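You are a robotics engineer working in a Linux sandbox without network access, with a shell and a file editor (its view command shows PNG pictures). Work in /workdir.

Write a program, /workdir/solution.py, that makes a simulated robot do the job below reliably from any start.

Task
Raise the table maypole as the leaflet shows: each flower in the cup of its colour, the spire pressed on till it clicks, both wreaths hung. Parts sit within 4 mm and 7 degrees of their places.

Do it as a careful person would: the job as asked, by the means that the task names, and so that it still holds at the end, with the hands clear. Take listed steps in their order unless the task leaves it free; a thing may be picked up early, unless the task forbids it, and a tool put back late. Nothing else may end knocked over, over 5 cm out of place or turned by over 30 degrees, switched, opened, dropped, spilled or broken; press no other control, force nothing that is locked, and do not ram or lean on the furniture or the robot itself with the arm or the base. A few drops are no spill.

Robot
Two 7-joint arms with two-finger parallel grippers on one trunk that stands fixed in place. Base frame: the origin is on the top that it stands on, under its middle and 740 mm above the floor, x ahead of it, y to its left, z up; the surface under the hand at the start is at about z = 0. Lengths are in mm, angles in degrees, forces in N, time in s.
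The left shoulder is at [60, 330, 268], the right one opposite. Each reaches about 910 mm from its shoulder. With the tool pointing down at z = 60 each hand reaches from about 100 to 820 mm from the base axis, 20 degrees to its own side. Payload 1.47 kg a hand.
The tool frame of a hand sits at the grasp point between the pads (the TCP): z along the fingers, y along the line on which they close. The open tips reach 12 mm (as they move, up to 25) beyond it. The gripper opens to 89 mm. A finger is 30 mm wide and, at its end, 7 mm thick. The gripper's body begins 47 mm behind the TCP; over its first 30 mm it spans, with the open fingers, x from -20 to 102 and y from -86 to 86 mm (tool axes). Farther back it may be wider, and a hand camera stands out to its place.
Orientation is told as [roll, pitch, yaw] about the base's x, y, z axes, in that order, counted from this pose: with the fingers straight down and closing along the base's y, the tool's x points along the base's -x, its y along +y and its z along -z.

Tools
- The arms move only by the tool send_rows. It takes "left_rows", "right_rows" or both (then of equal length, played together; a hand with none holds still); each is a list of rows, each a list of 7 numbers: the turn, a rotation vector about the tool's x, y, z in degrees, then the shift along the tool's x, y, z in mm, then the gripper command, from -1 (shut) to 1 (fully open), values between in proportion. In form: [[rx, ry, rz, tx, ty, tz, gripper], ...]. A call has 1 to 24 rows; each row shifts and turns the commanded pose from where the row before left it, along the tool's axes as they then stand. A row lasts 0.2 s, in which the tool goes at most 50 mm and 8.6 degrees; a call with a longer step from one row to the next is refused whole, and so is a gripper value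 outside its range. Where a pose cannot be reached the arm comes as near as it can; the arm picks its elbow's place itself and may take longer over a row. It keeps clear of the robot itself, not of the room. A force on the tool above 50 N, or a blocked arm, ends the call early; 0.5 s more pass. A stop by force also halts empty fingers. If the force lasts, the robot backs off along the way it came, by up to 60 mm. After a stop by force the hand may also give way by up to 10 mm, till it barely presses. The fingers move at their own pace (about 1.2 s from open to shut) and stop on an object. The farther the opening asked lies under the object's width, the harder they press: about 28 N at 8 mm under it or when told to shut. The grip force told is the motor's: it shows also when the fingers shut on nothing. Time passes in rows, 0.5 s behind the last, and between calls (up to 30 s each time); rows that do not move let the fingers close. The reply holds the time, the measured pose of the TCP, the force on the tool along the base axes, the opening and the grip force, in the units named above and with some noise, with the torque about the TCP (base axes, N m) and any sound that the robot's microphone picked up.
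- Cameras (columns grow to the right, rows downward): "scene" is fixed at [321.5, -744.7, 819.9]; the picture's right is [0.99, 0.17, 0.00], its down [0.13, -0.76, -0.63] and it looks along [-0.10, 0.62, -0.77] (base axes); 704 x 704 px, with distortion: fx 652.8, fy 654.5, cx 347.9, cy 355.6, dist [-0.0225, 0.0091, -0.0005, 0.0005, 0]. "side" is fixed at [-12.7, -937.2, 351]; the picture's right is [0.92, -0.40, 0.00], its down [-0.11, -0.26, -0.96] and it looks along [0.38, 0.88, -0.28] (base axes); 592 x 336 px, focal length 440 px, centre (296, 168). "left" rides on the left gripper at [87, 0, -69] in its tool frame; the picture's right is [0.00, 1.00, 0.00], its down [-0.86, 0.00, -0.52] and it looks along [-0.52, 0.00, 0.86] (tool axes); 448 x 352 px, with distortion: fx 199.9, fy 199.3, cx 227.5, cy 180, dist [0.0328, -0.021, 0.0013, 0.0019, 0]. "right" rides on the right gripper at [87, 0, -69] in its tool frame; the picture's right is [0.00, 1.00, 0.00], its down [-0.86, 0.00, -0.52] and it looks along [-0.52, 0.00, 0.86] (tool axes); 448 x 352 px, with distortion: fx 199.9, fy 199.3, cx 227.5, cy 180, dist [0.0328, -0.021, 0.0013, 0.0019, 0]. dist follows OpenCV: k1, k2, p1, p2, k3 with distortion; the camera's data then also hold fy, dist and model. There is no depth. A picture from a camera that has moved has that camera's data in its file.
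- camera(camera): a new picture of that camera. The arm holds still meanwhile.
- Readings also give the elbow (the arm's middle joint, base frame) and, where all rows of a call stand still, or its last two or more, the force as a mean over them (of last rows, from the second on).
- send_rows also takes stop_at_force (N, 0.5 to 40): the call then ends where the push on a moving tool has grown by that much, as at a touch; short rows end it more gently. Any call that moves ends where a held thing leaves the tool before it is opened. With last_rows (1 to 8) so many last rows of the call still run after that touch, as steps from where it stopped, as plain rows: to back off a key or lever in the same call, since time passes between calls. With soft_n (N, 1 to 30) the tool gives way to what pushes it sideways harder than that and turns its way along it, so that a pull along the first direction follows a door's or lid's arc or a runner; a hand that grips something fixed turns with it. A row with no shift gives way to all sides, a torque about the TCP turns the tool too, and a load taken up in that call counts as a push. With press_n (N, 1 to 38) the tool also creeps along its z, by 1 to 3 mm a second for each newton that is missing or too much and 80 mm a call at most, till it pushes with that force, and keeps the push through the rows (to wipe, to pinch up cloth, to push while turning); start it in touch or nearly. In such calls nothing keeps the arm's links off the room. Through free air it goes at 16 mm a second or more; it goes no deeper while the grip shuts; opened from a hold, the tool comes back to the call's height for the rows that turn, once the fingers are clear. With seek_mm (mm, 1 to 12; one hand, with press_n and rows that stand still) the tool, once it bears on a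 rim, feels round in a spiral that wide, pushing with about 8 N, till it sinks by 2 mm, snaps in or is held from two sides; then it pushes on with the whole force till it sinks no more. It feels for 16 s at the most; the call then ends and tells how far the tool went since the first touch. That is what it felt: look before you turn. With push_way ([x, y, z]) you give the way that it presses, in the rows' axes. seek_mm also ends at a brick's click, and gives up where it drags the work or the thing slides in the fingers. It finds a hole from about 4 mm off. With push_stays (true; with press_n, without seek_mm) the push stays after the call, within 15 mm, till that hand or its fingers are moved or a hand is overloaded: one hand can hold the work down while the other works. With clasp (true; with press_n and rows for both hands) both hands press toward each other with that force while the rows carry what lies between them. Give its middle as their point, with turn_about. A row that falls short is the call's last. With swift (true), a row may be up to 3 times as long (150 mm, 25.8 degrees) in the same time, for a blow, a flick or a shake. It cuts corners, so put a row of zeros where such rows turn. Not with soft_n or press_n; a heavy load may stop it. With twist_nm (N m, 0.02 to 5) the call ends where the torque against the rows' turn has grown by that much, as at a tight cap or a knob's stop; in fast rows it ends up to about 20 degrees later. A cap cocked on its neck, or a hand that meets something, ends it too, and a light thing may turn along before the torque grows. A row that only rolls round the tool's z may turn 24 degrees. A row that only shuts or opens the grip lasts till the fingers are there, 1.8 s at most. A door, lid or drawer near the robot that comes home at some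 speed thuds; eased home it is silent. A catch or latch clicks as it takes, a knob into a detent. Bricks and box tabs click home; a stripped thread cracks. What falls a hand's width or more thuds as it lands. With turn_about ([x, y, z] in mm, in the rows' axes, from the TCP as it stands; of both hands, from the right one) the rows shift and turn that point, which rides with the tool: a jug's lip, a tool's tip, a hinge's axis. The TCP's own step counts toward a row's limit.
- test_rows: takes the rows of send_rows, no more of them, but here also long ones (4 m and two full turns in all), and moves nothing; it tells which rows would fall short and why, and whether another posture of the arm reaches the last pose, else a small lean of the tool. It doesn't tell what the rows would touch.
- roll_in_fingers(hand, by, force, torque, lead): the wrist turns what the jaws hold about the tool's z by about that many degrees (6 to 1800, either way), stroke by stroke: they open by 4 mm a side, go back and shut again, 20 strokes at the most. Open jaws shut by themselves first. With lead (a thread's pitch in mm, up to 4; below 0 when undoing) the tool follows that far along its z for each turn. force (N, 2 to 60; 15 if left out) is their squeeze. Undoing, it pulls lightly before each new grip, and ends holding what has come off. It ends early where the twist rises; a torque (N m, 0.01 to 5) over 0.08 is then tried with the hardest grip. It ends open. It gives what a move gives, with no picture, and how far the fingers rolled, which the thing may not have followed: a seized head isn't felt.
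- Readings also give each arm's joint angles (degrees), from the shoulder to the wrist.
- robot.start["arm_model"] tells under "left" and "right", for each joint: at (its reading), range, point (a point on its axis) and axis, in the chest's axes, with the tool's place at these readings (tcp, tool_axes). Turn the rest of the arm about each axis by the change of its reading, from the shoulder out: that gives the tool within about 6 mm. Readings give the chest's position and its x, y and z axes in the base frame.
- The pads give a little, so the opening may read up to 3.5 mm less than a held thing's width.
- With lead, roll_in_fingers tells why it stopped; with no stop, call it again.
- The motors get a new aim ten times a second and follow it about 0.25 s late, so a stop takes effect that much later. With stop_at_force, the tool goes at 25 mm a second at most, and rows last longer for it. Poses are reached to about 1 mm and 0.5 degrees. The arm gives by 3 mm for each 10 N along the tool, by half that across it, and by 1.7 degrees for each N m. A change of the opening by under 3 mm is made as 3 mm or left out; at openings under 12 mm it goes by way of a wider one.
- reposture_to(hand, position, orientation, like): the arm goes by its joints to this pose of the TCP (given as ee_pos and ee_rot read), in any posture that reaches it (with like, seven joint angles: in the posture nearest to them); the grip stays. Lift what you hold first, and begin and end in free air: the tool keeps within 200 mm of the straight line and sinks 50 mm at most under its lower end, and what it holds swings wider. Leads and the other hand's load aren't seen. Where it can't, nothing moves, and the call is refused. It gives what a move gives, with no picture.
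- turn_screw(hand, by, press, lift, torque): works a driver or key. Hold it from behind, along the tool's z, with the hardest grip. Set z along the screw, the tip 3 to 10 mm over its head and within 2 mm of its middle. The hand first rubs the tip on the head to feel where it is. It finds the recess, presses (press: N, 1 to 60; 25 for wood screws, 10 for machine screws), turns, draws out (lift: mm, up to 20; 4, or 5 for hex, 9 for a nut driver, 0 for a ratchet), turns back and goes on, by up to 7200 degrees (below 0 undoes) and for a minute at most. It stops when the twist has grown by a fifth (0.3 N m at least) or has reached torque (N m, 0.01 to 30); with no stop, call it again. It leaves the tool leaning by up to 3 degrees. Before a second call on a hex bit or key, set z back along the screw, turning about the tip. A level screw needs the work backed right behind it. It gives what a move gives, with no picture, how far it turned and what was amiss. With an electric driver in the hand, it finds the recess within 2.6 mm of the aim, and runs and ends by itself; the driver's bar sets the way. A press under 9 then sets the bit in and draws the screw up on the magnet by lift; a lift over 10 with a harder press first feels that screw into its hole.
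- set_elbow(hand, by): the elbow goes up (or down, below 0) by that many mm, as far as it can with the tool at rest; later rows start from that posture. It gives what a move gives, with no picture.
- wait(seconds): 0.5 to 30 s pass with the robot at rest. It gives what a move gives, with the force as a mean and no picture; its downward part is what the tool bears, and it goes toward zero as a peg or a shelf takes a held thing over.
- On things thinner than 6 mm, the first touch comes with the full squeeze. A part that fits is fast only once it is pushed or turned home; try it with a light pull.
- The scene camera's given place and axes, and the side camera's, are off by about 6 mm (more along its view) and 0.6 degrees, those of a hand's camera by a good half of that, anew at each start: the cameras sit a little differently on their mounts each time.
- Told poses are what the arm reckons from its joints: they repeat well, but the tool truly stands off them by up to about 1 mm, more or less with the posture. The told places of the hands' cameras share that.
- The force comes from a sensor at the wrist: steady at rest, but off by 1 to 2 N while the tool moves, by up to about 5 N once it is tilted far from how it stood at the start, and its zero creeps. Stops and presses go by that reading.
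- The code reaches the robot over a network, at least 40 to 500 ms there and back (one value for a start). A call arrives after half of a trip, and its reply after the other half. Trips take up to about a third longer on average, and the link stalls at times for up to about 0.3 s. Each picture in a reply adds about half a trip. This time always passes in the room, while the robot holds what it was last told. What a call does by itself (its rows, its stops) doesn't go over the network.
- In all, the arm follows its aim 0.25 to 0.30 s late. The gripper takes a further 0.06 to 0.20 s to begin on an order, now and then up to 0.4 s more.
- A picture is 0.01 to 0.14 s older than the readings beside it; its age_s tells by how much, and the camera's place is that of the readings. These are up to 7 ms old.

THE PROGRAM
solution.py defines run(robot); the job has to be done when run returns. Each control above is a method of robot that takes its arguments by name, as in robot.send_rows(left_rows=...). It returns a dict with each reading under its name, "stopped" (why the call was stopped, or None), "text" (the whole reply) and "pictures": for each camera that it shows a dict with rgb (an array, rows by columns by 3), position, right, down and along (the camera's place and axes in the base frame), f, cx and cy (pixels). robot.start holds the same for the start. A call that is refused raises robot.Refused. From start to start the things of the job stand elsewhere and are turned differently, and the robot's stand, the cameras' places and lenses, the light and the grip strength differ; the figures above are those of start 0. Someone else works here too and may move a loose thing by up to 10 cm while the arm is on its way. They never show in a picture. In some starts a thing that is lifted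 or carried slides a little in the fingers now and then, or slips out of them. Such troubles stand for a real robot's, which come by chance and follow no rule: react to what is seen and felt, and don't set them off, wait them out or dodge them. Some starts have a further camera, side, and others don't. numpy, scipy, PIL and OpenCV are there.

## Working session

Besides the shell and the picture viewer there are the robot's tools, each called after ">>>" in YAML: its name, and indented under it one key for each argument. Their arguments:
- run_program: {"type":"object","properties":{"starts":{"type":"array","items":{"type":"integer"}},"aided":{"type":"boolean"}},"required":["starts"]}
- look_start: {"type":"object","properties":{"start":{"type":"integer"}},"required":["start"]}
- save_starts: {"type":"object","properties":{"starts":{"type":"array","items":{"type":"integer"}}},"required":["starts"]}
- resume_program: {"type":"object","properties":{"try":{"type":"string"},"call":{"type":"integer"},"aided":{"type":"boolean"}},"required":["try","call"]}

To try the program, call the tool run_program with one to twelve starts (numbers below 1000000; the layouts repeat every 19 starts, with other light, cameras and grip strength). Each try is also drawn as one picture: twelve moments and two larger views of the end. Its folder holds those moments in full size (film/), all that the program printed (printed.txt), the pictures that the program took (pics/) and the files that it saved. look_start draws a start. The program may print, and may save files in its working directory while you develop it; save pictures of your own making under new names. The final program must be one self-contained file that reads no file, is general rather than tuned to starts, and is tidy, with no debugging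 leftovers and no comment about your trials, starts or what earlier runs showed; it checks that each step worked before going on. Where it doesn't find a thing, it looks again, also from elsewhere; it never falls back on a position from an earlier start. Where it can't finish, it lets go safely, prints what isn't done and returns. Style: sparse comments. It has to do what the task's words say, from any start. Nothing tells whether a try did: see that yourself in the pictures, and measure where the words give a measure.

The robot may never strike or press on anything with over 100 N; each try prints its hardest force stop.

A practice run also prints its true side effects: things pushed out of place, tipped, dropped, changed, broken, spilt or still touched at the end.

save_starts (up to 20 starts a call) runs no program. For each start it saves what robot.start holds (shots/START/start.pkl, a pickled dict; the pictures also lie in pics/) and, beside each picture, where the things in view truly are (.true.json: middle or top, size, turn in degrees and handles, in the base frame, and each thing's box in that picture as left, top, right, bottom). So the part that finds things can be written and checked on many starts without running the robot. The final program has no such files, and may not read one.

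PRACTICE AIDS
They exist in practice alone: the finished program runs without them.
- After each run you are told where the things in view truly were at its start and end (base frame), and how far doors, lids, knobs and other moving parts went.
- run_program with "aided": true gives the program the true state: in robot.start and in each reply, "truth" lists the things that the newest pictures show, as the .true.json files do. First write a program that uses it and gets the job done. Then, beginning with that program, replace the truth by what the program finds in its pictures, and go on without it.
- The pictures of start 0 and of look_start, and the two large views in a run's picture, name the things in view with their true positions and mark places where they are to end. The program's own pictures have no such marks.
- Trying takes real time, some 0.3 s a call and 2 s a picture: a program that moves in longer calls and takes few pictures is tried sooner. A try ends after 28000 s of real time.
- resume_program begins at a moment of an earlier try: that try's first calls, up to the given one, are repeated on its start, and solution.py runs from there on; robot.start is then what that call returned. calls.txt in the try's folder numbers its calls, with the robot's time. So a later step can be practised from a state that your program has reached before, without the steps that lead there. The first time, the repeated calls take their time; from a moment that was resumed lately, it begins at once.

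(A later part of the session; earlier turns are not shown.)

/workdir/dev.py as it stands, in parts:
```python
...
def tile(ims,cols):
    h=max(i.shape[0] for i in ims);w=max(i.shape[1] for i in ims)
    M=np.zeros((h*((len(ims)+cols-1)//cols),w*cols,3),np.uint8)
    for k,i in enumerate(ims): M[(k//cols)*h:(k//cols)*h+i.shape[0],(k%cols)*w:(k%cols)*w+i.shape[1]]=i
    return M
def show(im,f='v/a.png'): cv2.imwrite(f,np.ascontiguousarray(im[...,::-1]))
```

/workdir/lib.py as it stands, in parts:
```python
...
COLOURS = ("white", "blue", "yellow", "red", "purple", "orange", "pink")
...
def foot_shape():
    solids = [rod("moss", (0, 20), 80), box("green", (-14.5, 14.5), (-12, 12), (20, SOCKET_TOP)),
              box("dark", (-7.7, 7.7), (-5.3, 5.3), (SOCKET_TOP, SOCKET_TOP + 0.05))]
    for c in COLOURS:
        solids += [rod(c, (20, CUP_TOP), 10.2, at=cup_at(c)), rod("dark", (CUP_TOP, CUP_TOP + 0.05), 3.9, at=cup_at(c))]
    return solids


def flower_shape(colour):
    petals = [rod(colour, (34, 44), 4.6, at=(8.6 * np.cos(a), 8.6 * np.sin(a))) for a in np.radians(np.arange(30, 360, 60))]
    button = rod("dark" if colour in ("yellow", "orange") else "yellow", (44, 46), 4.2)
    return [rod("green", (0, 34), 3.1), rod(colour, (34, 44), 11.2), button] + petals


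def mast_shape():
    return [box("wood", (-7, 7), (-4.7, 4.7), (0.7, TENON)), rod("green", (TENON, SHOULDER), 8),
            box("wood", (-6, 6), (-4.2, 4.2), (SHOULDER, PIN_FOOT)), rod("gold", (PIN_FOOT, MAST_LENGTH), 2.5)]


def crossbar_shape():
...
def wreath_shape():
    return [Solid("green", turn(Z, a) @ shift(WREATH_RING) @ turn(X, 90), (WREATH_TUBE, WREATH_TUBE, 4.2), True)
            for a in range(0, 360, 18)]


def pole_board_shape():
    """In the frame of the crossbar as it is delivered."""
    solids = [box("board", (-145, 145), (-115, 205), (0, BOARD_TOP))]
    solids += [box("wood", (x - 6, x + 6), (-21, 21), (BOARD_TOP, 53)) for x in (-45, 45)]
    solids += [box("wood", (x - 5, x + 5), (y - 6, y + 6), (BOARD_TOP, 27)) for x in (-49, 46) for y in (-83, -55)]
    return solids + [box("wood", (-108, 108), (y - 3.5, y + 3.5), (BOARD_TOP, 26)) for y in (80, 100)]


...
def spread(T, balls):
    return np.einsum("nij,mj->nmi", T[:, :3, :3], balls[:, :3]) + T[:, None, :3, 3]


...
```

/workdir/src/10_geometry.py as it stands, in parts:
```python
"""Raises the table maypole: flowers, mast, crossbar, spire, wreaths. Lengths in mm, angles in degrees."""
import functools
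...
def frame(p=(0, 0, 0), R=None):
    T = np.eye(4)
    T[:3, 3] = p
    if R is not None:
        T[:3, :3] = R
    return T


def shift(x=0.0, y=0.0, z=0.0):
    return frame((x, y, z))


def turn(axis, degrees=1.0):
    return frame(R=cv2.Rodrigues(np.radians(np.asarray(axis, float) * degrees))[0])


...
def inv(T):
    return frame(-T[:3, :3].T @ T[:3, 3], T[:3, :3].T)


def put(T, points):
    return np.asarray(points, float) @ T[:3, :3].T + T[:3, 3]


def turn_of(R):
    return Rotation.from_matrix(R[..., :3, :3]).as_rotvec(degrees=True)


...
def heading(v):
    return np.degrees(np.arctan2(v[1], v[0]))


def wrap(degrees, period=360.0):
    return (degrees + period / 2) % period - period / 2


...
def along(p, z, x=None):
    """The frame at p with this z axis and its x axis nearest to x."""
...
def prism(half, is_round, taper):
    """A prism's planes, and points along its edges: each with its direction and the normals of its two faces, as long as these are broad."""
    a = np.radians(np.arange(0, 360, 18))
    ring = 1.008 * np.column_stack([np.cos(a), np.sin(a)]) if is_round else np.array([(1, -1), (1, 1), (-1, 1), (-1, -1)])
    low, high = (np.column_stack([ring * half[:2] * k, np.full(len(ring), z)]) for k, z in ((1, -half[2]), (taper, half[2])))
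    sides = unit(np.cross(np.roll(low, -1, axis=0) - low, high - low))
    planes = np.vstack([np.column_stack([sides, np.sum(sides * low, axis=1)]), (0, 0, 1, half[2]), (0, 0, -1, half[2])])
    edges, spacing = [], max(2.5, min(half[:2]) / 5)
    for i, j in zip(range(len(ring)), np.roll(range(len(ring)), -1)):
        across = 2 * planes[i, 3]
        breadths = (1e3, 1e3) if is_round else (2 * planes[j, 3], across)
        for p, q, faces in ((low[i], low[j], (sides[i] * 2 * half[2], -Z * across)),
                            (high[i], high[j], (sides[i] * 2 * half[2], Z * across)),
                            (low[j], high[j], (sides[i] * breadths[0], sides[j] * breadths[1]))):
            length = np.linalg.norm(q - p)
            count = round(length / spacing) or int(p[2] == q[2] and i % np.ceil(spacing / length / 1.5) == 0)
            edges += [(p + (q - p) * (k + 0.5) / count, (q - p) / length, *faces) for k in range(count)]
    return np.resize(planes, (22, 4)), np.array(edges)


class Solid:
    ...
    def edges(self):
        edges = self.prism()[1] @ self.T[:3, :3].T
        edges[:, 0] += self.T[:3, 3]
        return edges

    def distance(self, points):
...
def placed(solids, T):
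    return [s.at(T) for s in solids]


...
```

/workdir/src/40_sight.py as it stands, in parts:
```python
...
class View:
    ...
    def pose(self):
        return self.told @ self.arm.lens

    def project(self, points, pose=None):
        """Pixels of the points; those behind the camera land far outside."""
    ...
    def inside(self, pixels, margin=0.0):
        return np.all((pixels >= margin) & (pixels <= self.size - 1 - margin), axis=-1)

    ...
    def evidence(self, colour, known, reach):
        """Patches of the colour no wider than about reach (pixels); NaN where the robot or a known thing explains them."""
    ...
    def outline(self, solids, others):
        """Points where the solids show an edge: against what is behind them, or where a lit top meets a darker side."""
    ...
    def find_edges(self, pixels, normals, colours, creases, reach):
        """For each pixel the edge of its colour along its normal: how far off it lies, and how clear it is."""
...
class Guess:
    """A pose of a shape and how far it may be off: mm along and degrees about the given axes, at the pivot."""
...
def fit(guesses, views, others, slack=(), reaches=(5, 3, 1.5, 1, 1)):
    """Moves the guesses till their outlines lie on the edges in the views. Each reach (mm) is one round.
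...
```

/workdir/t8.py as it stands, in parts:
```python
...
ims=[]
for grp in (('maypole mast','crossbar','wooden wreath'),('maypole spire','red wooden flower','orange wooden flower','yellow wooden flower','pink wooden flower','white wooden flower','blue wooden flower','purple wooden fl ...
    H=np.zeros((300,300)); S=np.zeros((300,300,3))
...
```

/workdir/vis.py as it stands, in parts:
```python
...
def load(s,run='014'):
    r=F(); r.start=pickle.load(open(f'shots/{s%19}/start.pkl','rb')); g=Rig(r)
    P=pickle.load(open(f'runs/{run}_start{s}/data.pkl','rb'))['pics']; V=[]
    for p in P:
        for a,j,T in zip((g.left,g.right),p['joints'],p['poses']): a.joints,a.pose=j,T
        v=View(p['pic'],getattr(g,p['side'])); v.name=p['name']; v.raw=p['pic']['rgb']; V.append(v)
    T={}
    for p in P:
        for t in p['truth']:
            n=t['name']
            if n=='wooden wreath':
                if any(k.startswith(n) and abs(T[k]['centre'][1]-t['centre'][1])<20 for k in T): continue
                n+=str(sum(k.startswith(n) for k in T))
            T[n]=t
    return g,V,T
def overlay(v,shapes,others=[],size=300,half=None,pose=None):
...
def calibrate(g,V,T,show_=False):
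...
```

```bash
cd /workdir
cat > t10.py <<'E'
from vis import *
ims=[]
for s in (0,41,5,16,32):
    g,V,T=load(s); f=calibrate(g,V,T)
    kit=shift(*T['crossbar']['centre'][:2])@turn(Z,T['crossbar']['yaw'])
    fixed=placed(pole_board_shape(),kit)
    items=[('maypole mast',mast_shape(),kit@along((-99.5,-69,25),X,Z),(0,0,102.5)),('crossbar',crossbar_shape(),kit@shift(z=54),(0,0,-9.5)),
       ('wooden wreath',wreath_shape(),kit@shift(55,90,37)@turn(X,90),(0,0,0)),('wooden wreath',wreath_shape(),kit@shift(-55,90,37)@turn(X,90),(0,0,0))]
    for n,sh,P,c in items:
        vs=[v for v in V if v.arm is g.right and v.name in('maypole mast','crossbar','wooden wreath')]
        G=Guess(sh,P,(4,4,4,5,5,5)); t=time.time(); fit([G],vs,fixed)
        D=inv(P)@G.pose
        print(s,n[-6:],put(G.pose,c)-put(P,c),turn_of(D),round(G.match,2),G.count,G.spread,round(time.time()-t,1))
        if s==0: ims+=[overlay(v,[placed(sh,G.pose)],fixed,size=600) for v in vs if v.name==n][:2 if len(ims)<4 else 1]
show(tile(ims,3))
E
python3 t10.py
```

```text
0 e mast [-0.39  0.3  -0.98] [-0.11 -0.28 -5.72] 0.76 528 [0.07 0.18 0.19 0.16 1.09 0.06] 0.2
0 ossbar [-0.49 -0.6  -0.83] [-1.32 -0.02 -0.26] 0.85 1066 [0.17 0.08 0.09 0.09 0.3  0.05] 0.1
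0 wreath [-0.11 -0.92  0.36] [ 0.88 -0.33  2.18] 0.79 277 [0.22 0.19 0.24 0.95 0.6  0.58] 0.1
0 wreath [ 0.4  -0.81  0.15] [ 0.33 -0.    0.56] 0.71 167 [0.3  0.19 0.36 0.93 0.68 0.7 ] 0.1
41 e mast [-1.82  2.54  0.28] [-0.26 -0.2  -6.16] 0.79 560 [0.06 0.16 0.17 0.16 1.1  0.06] 0.2
41 ossbar [-1.71  0.81 -0.46] [-0.97 -0.22 -0.38] 0.84 1034 [0.14 0.08 0.09 0.09 0.26 0.05] 0.1
41 wreath [-1.87  0.34  0.46] [-0.16 -0.29  0.4 ] 0.84 315 [0.15 0.16 0.21 0.88 0.42 0.49] 0.1
41 wreath [-1.01  0.26 -0.48] [-0.47 -0.12  0.73] 0.79 183 [0.25 0.17 0.36 0.85 0.54 0.67] 0.1
5 e mast [-0.46  0.57 -1.21] [-0.   -0.12 -5.62] 0.82 626 [0.06 0.15 0.17 0.15 1.   0.05] 0.2
5 ossbar [-0.23  0.13 -0.69] [-0.7  -0.04 -0.12] 0.87 1119 [0.15 0.08 0.09 0.09 0.27 0.05] 0.1
5 wreath [0.01 0.05 0.77] [ 0.63 -0.05  1.9 ] 0.84 301 [0.19 0.17 0.22 0.88 0.5  0.54] 0.1
5 wreath [-0.18  0.08  0.77] [0.07 0.71 0.58] 0.79 192 [0.26 0.18 0.35 0.89 0.52 0.68] 0.1
16 e mast [-0.38  0.96 -0.06] [-0.24 -0.45 -5.98] 0.75 383 [0.1  0.18 0.29 0.33 1.33 0.08] 0.2
16 ossbar [-0.23 -0.29 -0.76] [-1.18 -0.11 -0.37] 0.82 789 [0.17 0.09 0.14 0.12 0.32 0.05] 0.1
16 wreath [ 0.01 -0.59  0.52] [ 0.12 -0.1  -0.08] 0.78 220 [0.21 0.2  0.28 1.05 0.59 0.57] 0.1
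16 wreath [ 0.38 -0.46  0.56] [-0.71  0.05 -1.31] 0.75 144 [0.35 0.22 0.51 1.04 0.66 0.76] 0.1
32 e mast [-0.48  0.63 -1.01] [-0.09 -0.26 -5.53] 0.78 571 [0.07 0.16 0.17 0.15 1.03 0.05] 0.2
32 ossbar [-0.43 -0.22 -0.81] [-1.01  0.07 -0.15] 0.87 1082 [0.15 0.08 0.09 0.09 0.27 0.05] 0.1
32 wreath [ 0.05 -0.27  0.24] [ 0.75 -0.02  0.85] 0.84 293 [0.2  0.17 0.22 0.83 0.53 0.53] 0.1
32 wreath [ 0.16 -0.35 -0.01] [-0.26 -0.    0.73] 0.8 183 [0.27 0.17 0.35 0.86 0.57 0.65] 0.1
```

View /workdir/v/a.png

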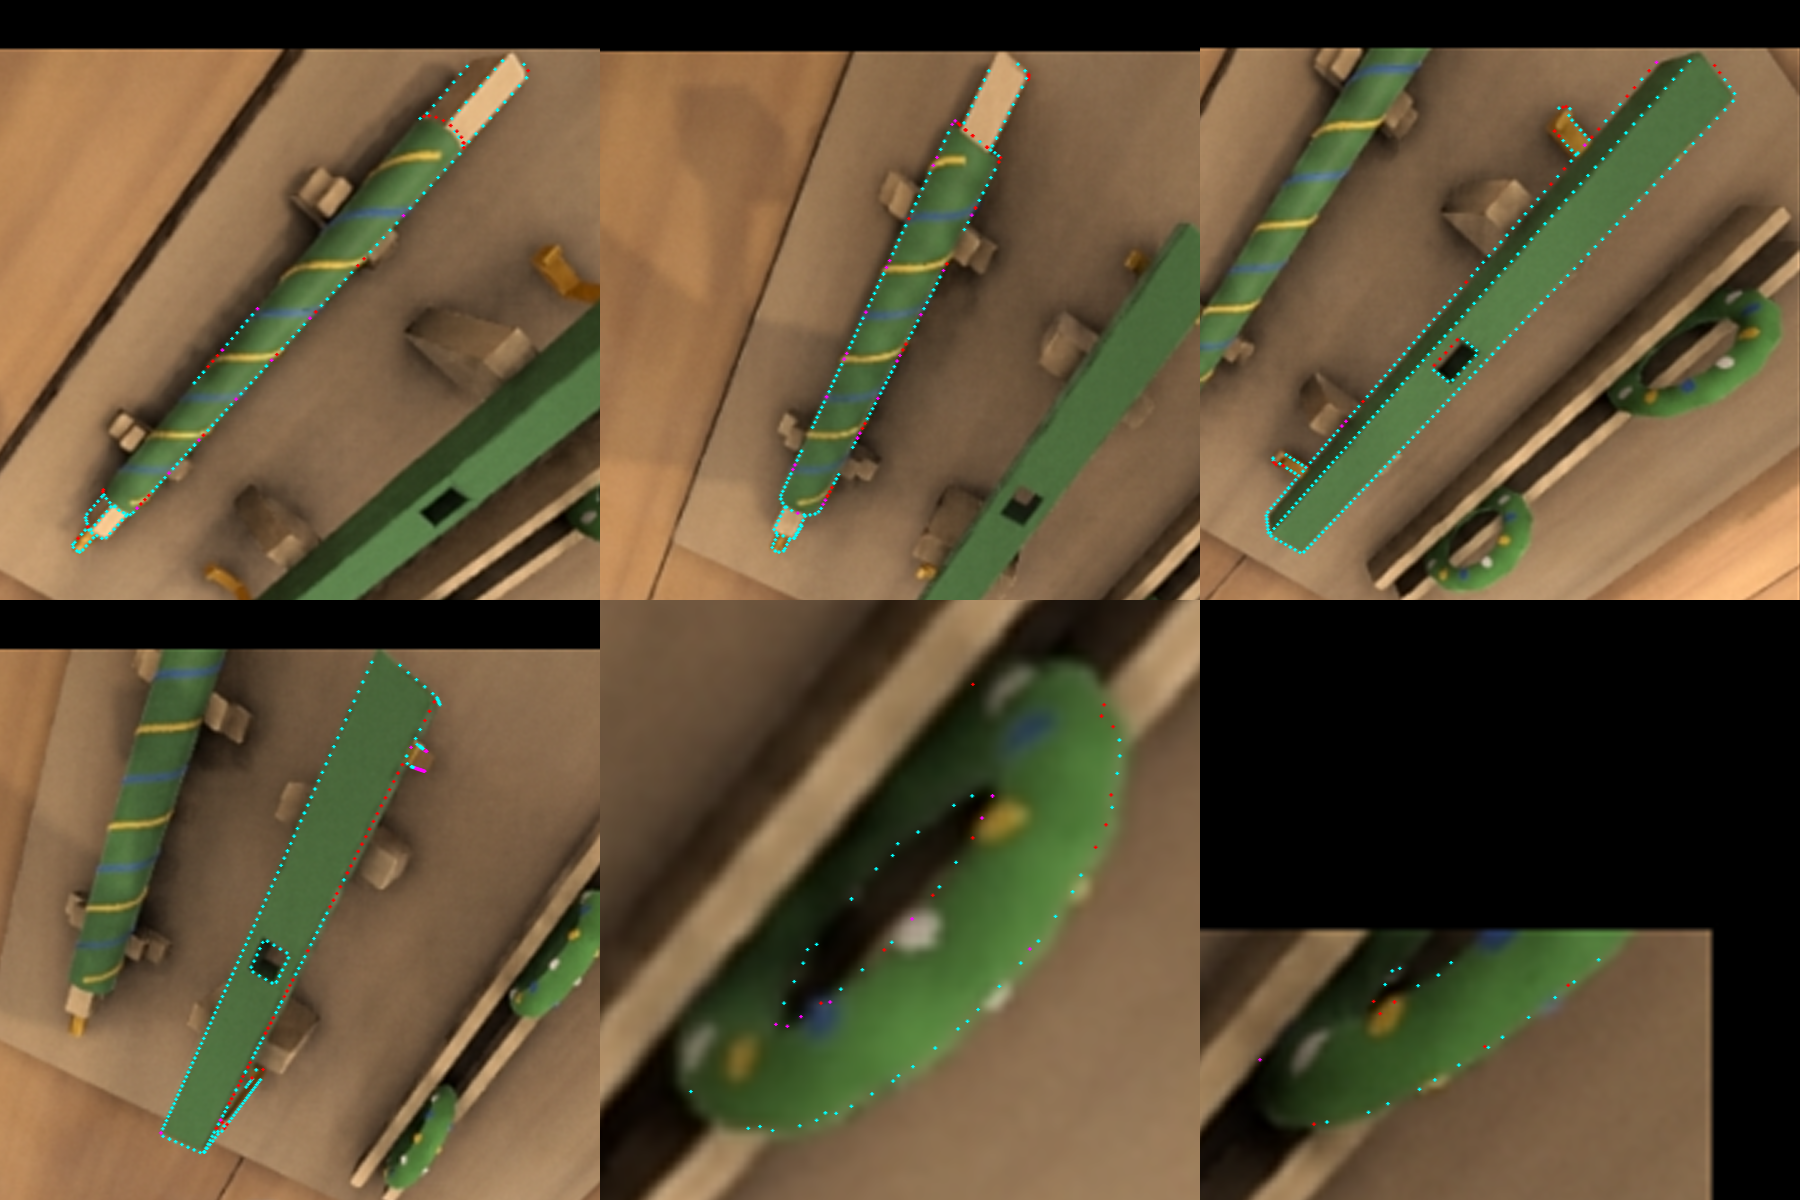

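```bash
cd /workdir && sed -i 's/breadths = (1e3, 1e3)/breadths = (1e5, 1e5)/' src/10_geometry.py && cat >> src/40_sight.py <<'E'


def peaks(points, values, spacing, count):
    chosen = []
    for i in np.argsort(-values)[:3000]:
        if len(chosen) == count or values[i] < max(0.1, 0.35 * values.max()):
            break
        if all(np.linalg.norm(points[i] - points[j]) > spacing for j in chosen):
            chosen.append(i)
    return points[chosen]


def search(part, views, known, spot=None, radius=140.0):
    """Likely poses of a part that rests somewhere on the table, or near the spot, the best first."""
    maps = {(id(v), c): v.evidence(c, known, part.patch) for v in views for c in part.probes}

    def support(colour, points):
        total, count = np.zeros(points.shape[:-1]), np.zeros(points.shape[:-1])
        for v in views:
            pixels = np.round(v.project(points))
            seen = v.inside(pixels)
            pixels = np.where(seen[..., None], pixels, 0).astype(int)
            value = maps[id(v), colour][pixels[..., 1], pixels[..., 0]]
            seen &= np.isfinite(value)
            total += np.where(seen, value, 0)
            count += seen
        return (total + 0.1) / (count + 0.7)

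    def score(poses):
        return sum(weight * support(c, spread(poses, points)).mean(axis=1) for c, (weight, points) in part.probes.items())

    (x0, x1), (y0, y1) = TABLE if spot is None else [(v - radius, v + radius) for v in spot[:2]]
    key, (_, anchors) = next(iter(part.probes.items()))
    grid = np.stack(np.meshgrid(np.arange(x0, x1, 6), np.arange(y0, y1, 6), part.heights), axis=-1).reshape(-1, 3)
    seeds = peaks(grid, support(key, grid), 22, 7)
    found, dice = [], np.random.default_rng(0)
    for rest, free in part.rests if len(seeds) else ():
        turned = [turn(Z, yaw) @ rest for yaw in range(0, 360, part.yaw_step)]
        poses = np.array([frame(seed) @ T @ frame(-a) for seed in seeds for T in turned for a in anchors[::len(anchors) // 6]])
        if not free[2]:
            poses[:, 2, 3] = rest[2, 3]
        scores = score(poses)
        for _ in range(3):
            best = poses[scores.argmax()]
            scores[np.abs(spread(poses, anchors) - put(best, anchors)).mean(axis=(1, 2)) < 8] = 0
            for size in (6, 5, 4, 3, 2, 1.5):
                steps = np.vstack([np.zeros(6), dice.normal(0, size, (100, 6)) * free])
                centre = put(best, anchors.mean(axis=0))
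                tries = np.tile(best, (len(steps), 1, 1))
                tries[:, :3, 3] -= centre
                tries[:, :3] = Rotation.from_rotvec(steps[:, 3:], degrees=True).as_matrix() @ tries[:, :3]
                tries[:, :3, 3] += centre + steps[:, :3]
                values = score(tries)
                best = tries[values.argmax()]
            found.append((values.max(), best))
    return sorted(found, key=lambda f: -f[0])
E
cat > t11.py <<'E'
from vis import *
import collections
def resid(G,vs,others,acc,name):
    sh=placed(G.shape,G.pose)
    for v in vs:
        p,n,col,cr=v.outline(sh,others)
        if len(p)<4: continue
        q=v.project(p); gap,cl=v.find_edges(q,n,col,cr,2.5); depth=(p-v.pose[:3,3])@v.pose[:3,2]
        own=np.argmin([np.abs(s.distance(p)) +0*i for i,s in enumerate(sh)],0) if 0 else np.argmin([np.linalg.norm(p[:,None]-s.edges[None,:,0],axis=2).min(1) for s in sh],0)
        # 3D outward
        o=v.pose[:3,:2]@n.T
        for k in np.flatnonzero((cl>0.3)&(np.abs(gap)<2.2)&(depth<260)):
            s=sh[own[k]]; d=s.T[:3,:3].T@o[:,k]; loc=put(inv(s.T),p[k])
            if s.is_round: key='r' if abs(d[2])<0.5 else '+z' if d[2]>0.85 else '-z' if d[2]<-0.85 else None
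            else:
                a=np.abs(d).argmax(); key=('-+'[int(d[a]>0)]+'xyz'[a]) if abs(d[a])>0.8 else None
            if key: acc[name,(own[k] if 'wreath' not in name else 0) if not(name=='flower' and own[k]>2) else 3,key].append(gap[k]*depth[k]/200)
acc=collections.defaultdict(list); ims=[]
for s in (0,20,41,5,16,32):
    g,V,T=load(s); f=calibrate(g,V,T)
    for a,ff in zip((g.left,g.right),f): resid(Guess(foot_shape(),ff,np.ones(6)),[v for v in V if v.arm is a and v.name=='foot'],[],acc,'foot')
    kit=shift(*T['crossbar']['centre'][:2])@turn(Z,T['crossbar']['yaw'])
    fixed=placed(pole_board_shape(),kit)
    items=[('mast',mast_shape(),kit@along((-99.5,-69,25),X,Z)@turn(Z,-6)),('crossbar',crossbar_shape(),kit@shift(z=54)),('wreath',wreath_shape(),kit@shift(55,90,37)@turn(X,90))]
    vs=[v for v in V if v.arm is g.right and v.name in('maypole mast','crossbar','wooden wreath')]
    for n,sh,P in items:
        if vs: G=Guess(sh,P,(4,4,4,5,5,5)); fit([G],vs,fixed); resid(G,vs,fixed,acc,n)
    vs=[v for v in V if v.arm is g.left and v.name not in('foot','start')]
    for c in COLOURS:
        t=T[c+' wooden flower']
        if t['tilt']>3: continue
        best=None
        for yaw in (0,20,40):
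            G=Guess(flower_shape(c),frame(np.array(t['centre'])-[0,0,23])@turn(Z,yaw),(4,4,4,1,1,15)); fit([G],vs,[])
            if best is None or G.match>best.match: best=G
        G=best; resid(G,vs,[],acc,'flower')
        print(s,c,put(G.pose,(0,0,23))-t['centre'],round(wrap(heading(G.pose[:3,0])-t['yaw'],60),1),round(G.match,2),G.count,end=' | ' if c in('white','yellow','purple') else '\n')
        if s==16: ims+=[overlay(v,[placed(G.shape,G.pose)],size=300) for v in vs if v.name==t['name']][:2]
for k in sorted(acc):
    if len(acc[k])>25 and (k[0]!='foot' or k[1]<7): print(k[0],k[1],k[2],round(np.median(acc[k]),2),end='; ')
show(tile(ims[:12],6))
E
python3 t11.py
```

```text
0 white [-0.16 -1.02  0.93] -0.2 0.84 705 | 0 blue [ 0.1  -0.64  0.53] -0.3 0.85 954
0 yellow [ 0.03 -0.73  0.5 ] 0.2 0.82 1176 | 0 purple [-0.1  -0.71  0.57] -0.4 0.83 1016 | 0 orange [ 0.24 -0.94  0.54] 0.3 0.8 1094
0 pink [-0.2  -0.6   0.52] -0.4 0.88 539
20 white [-0.11 -0.65  1.28] 0.6 0.81 1244 | 20 blue [-0.01 -0.62  1.24] 0.0 0.81 1021
20 yellow [-0.02 -0.38  0.95] -0.4 0.79 715 | 20 red [-0.41  0.42  0.92] 0.1 0.84 200
20 purple [-0.08 -0.32  1.03] -1.3 0.82 893 | 20 orange [-0.02 -0.64  1.1 ] -0.3 0.83 1253
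20 pink [0.27 0.11 1.03] 0.6 0.87 281
41 white [0.11 0.14 0.98] -0.5 0.83 813 | 41 blue [ 0.66 -0.08  1.03] -0.8 0.85 600
41 yellow [-0.06 -0.01  0.57] -0.2 0.75 615 | 41 red [ 0.01 -0.25  0.58] 0.1 0.82 180
41 purple [0.23 0.37 1.03] -0.4 0.82 768 | 41 orange [0.98 0.24 1.39] -0.4 0.78 550
41 pink [-0.34 -0.63  2.09] 1.6 0.8 105
5 blue [0.82 0.5  1.27] 0.5 0.76 979
5 yellow [0.89 0.45 0.66] -0.3 0.82 904 | 5 purple [0.71 0.35 1.27] 0.7 0.75 1097 | 5 orange [0.56 0.61 0.6 ] -0.8 0.76 1075
5 pink [ 0.   -0.26  0.48] 0.4 0.77 593
16 white [-0.53 -0.68  1.55] 0.1 0.76 1160 | 16 blue [-0.14 -0.06  1.03] -1.0 0.77 538
16 yellow [-0.54 -0.46  0.88] -0.3 0.85 821 | 16 red [-0.45 -0.56  1.06] 0.4 0.79 873
16 purple [-0.49 -0.5   1.21] -0.7 0.79 1095 | 16 orange [-0.5  -0.57  1.05] -0.0 0.8 1332
16 pink [-0.43  0.44  1.33] 0.3 0.79 241
32 white [-0.26 -0.2   1.24] 0.1 0.8 979 | 32 blue [-0.37  0.17  1.18] -0.1 0.78 828
32 yellow [-0.23  0.22  0.6 ] -0.2 0.86 756 | 32 red [-0.33  0.32  1.22] 0.5 0.88 272
32 purple [-0.32  0.15  1.2 ] -0.1 0.8 1141 | 32 orange [-0.24 -0.26  1.11] 0.7 0.64 996
32 pink [-0.33 -0.22  1.48] 0.5 0.77 1085
crossbar 0 +x -0.36; crossbar 0 +y -0.37; crossbar 0 -x -0.4; crossbar 0 -y -0.25; crossbar 1 +x -0.05; crossbar 1 +y -0.23; crossbar 1 -x -0.11; crossbar 1 -y 0.1; crossbar 2 +x -0.16; crossbar 2 -x -0.84; crossbar 3 +x 0.18; crossbar 3 -x 0.17; crossbar 5 +x -0.18; crossbar 5 +y -0.32; crossbar 5 -x -0.06; crossbar 6 +x 0.21; crossbar 6 -x 0.26; flower 0 r 0.1; flower 1 r -0.05; flower 2 r -0.26; flower 3 r -0.25; foot 1 +x 0.18; foot 1 +y 0.2; foot 1 -x 0.19; foot 1 -y 0.15; foot 2 +x 0.07; foot 2 +y -0.07; foot 2 -x -0.17; foot 2 -y -0.15; foot 3 r -0.04; foot 4 r -0.0; foot 5 r -0.17; foot 6 r 0.12; mast 0 +y -0.03; mast 0 +z 1.16; mast 0 -y -0.13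; mast 1 +z -0.28; mast 1 -z -1.22; mast 1 r 0.05; mast 2 +y -0.12; mast 2 +z -0.54; mast 2 -y -0.15; mast 2 -z -0.13; mast 3 +z -0.06; mast 3 r -0.28; wreath 0 -z 0.87; wreath 0 r 0.1; 
```

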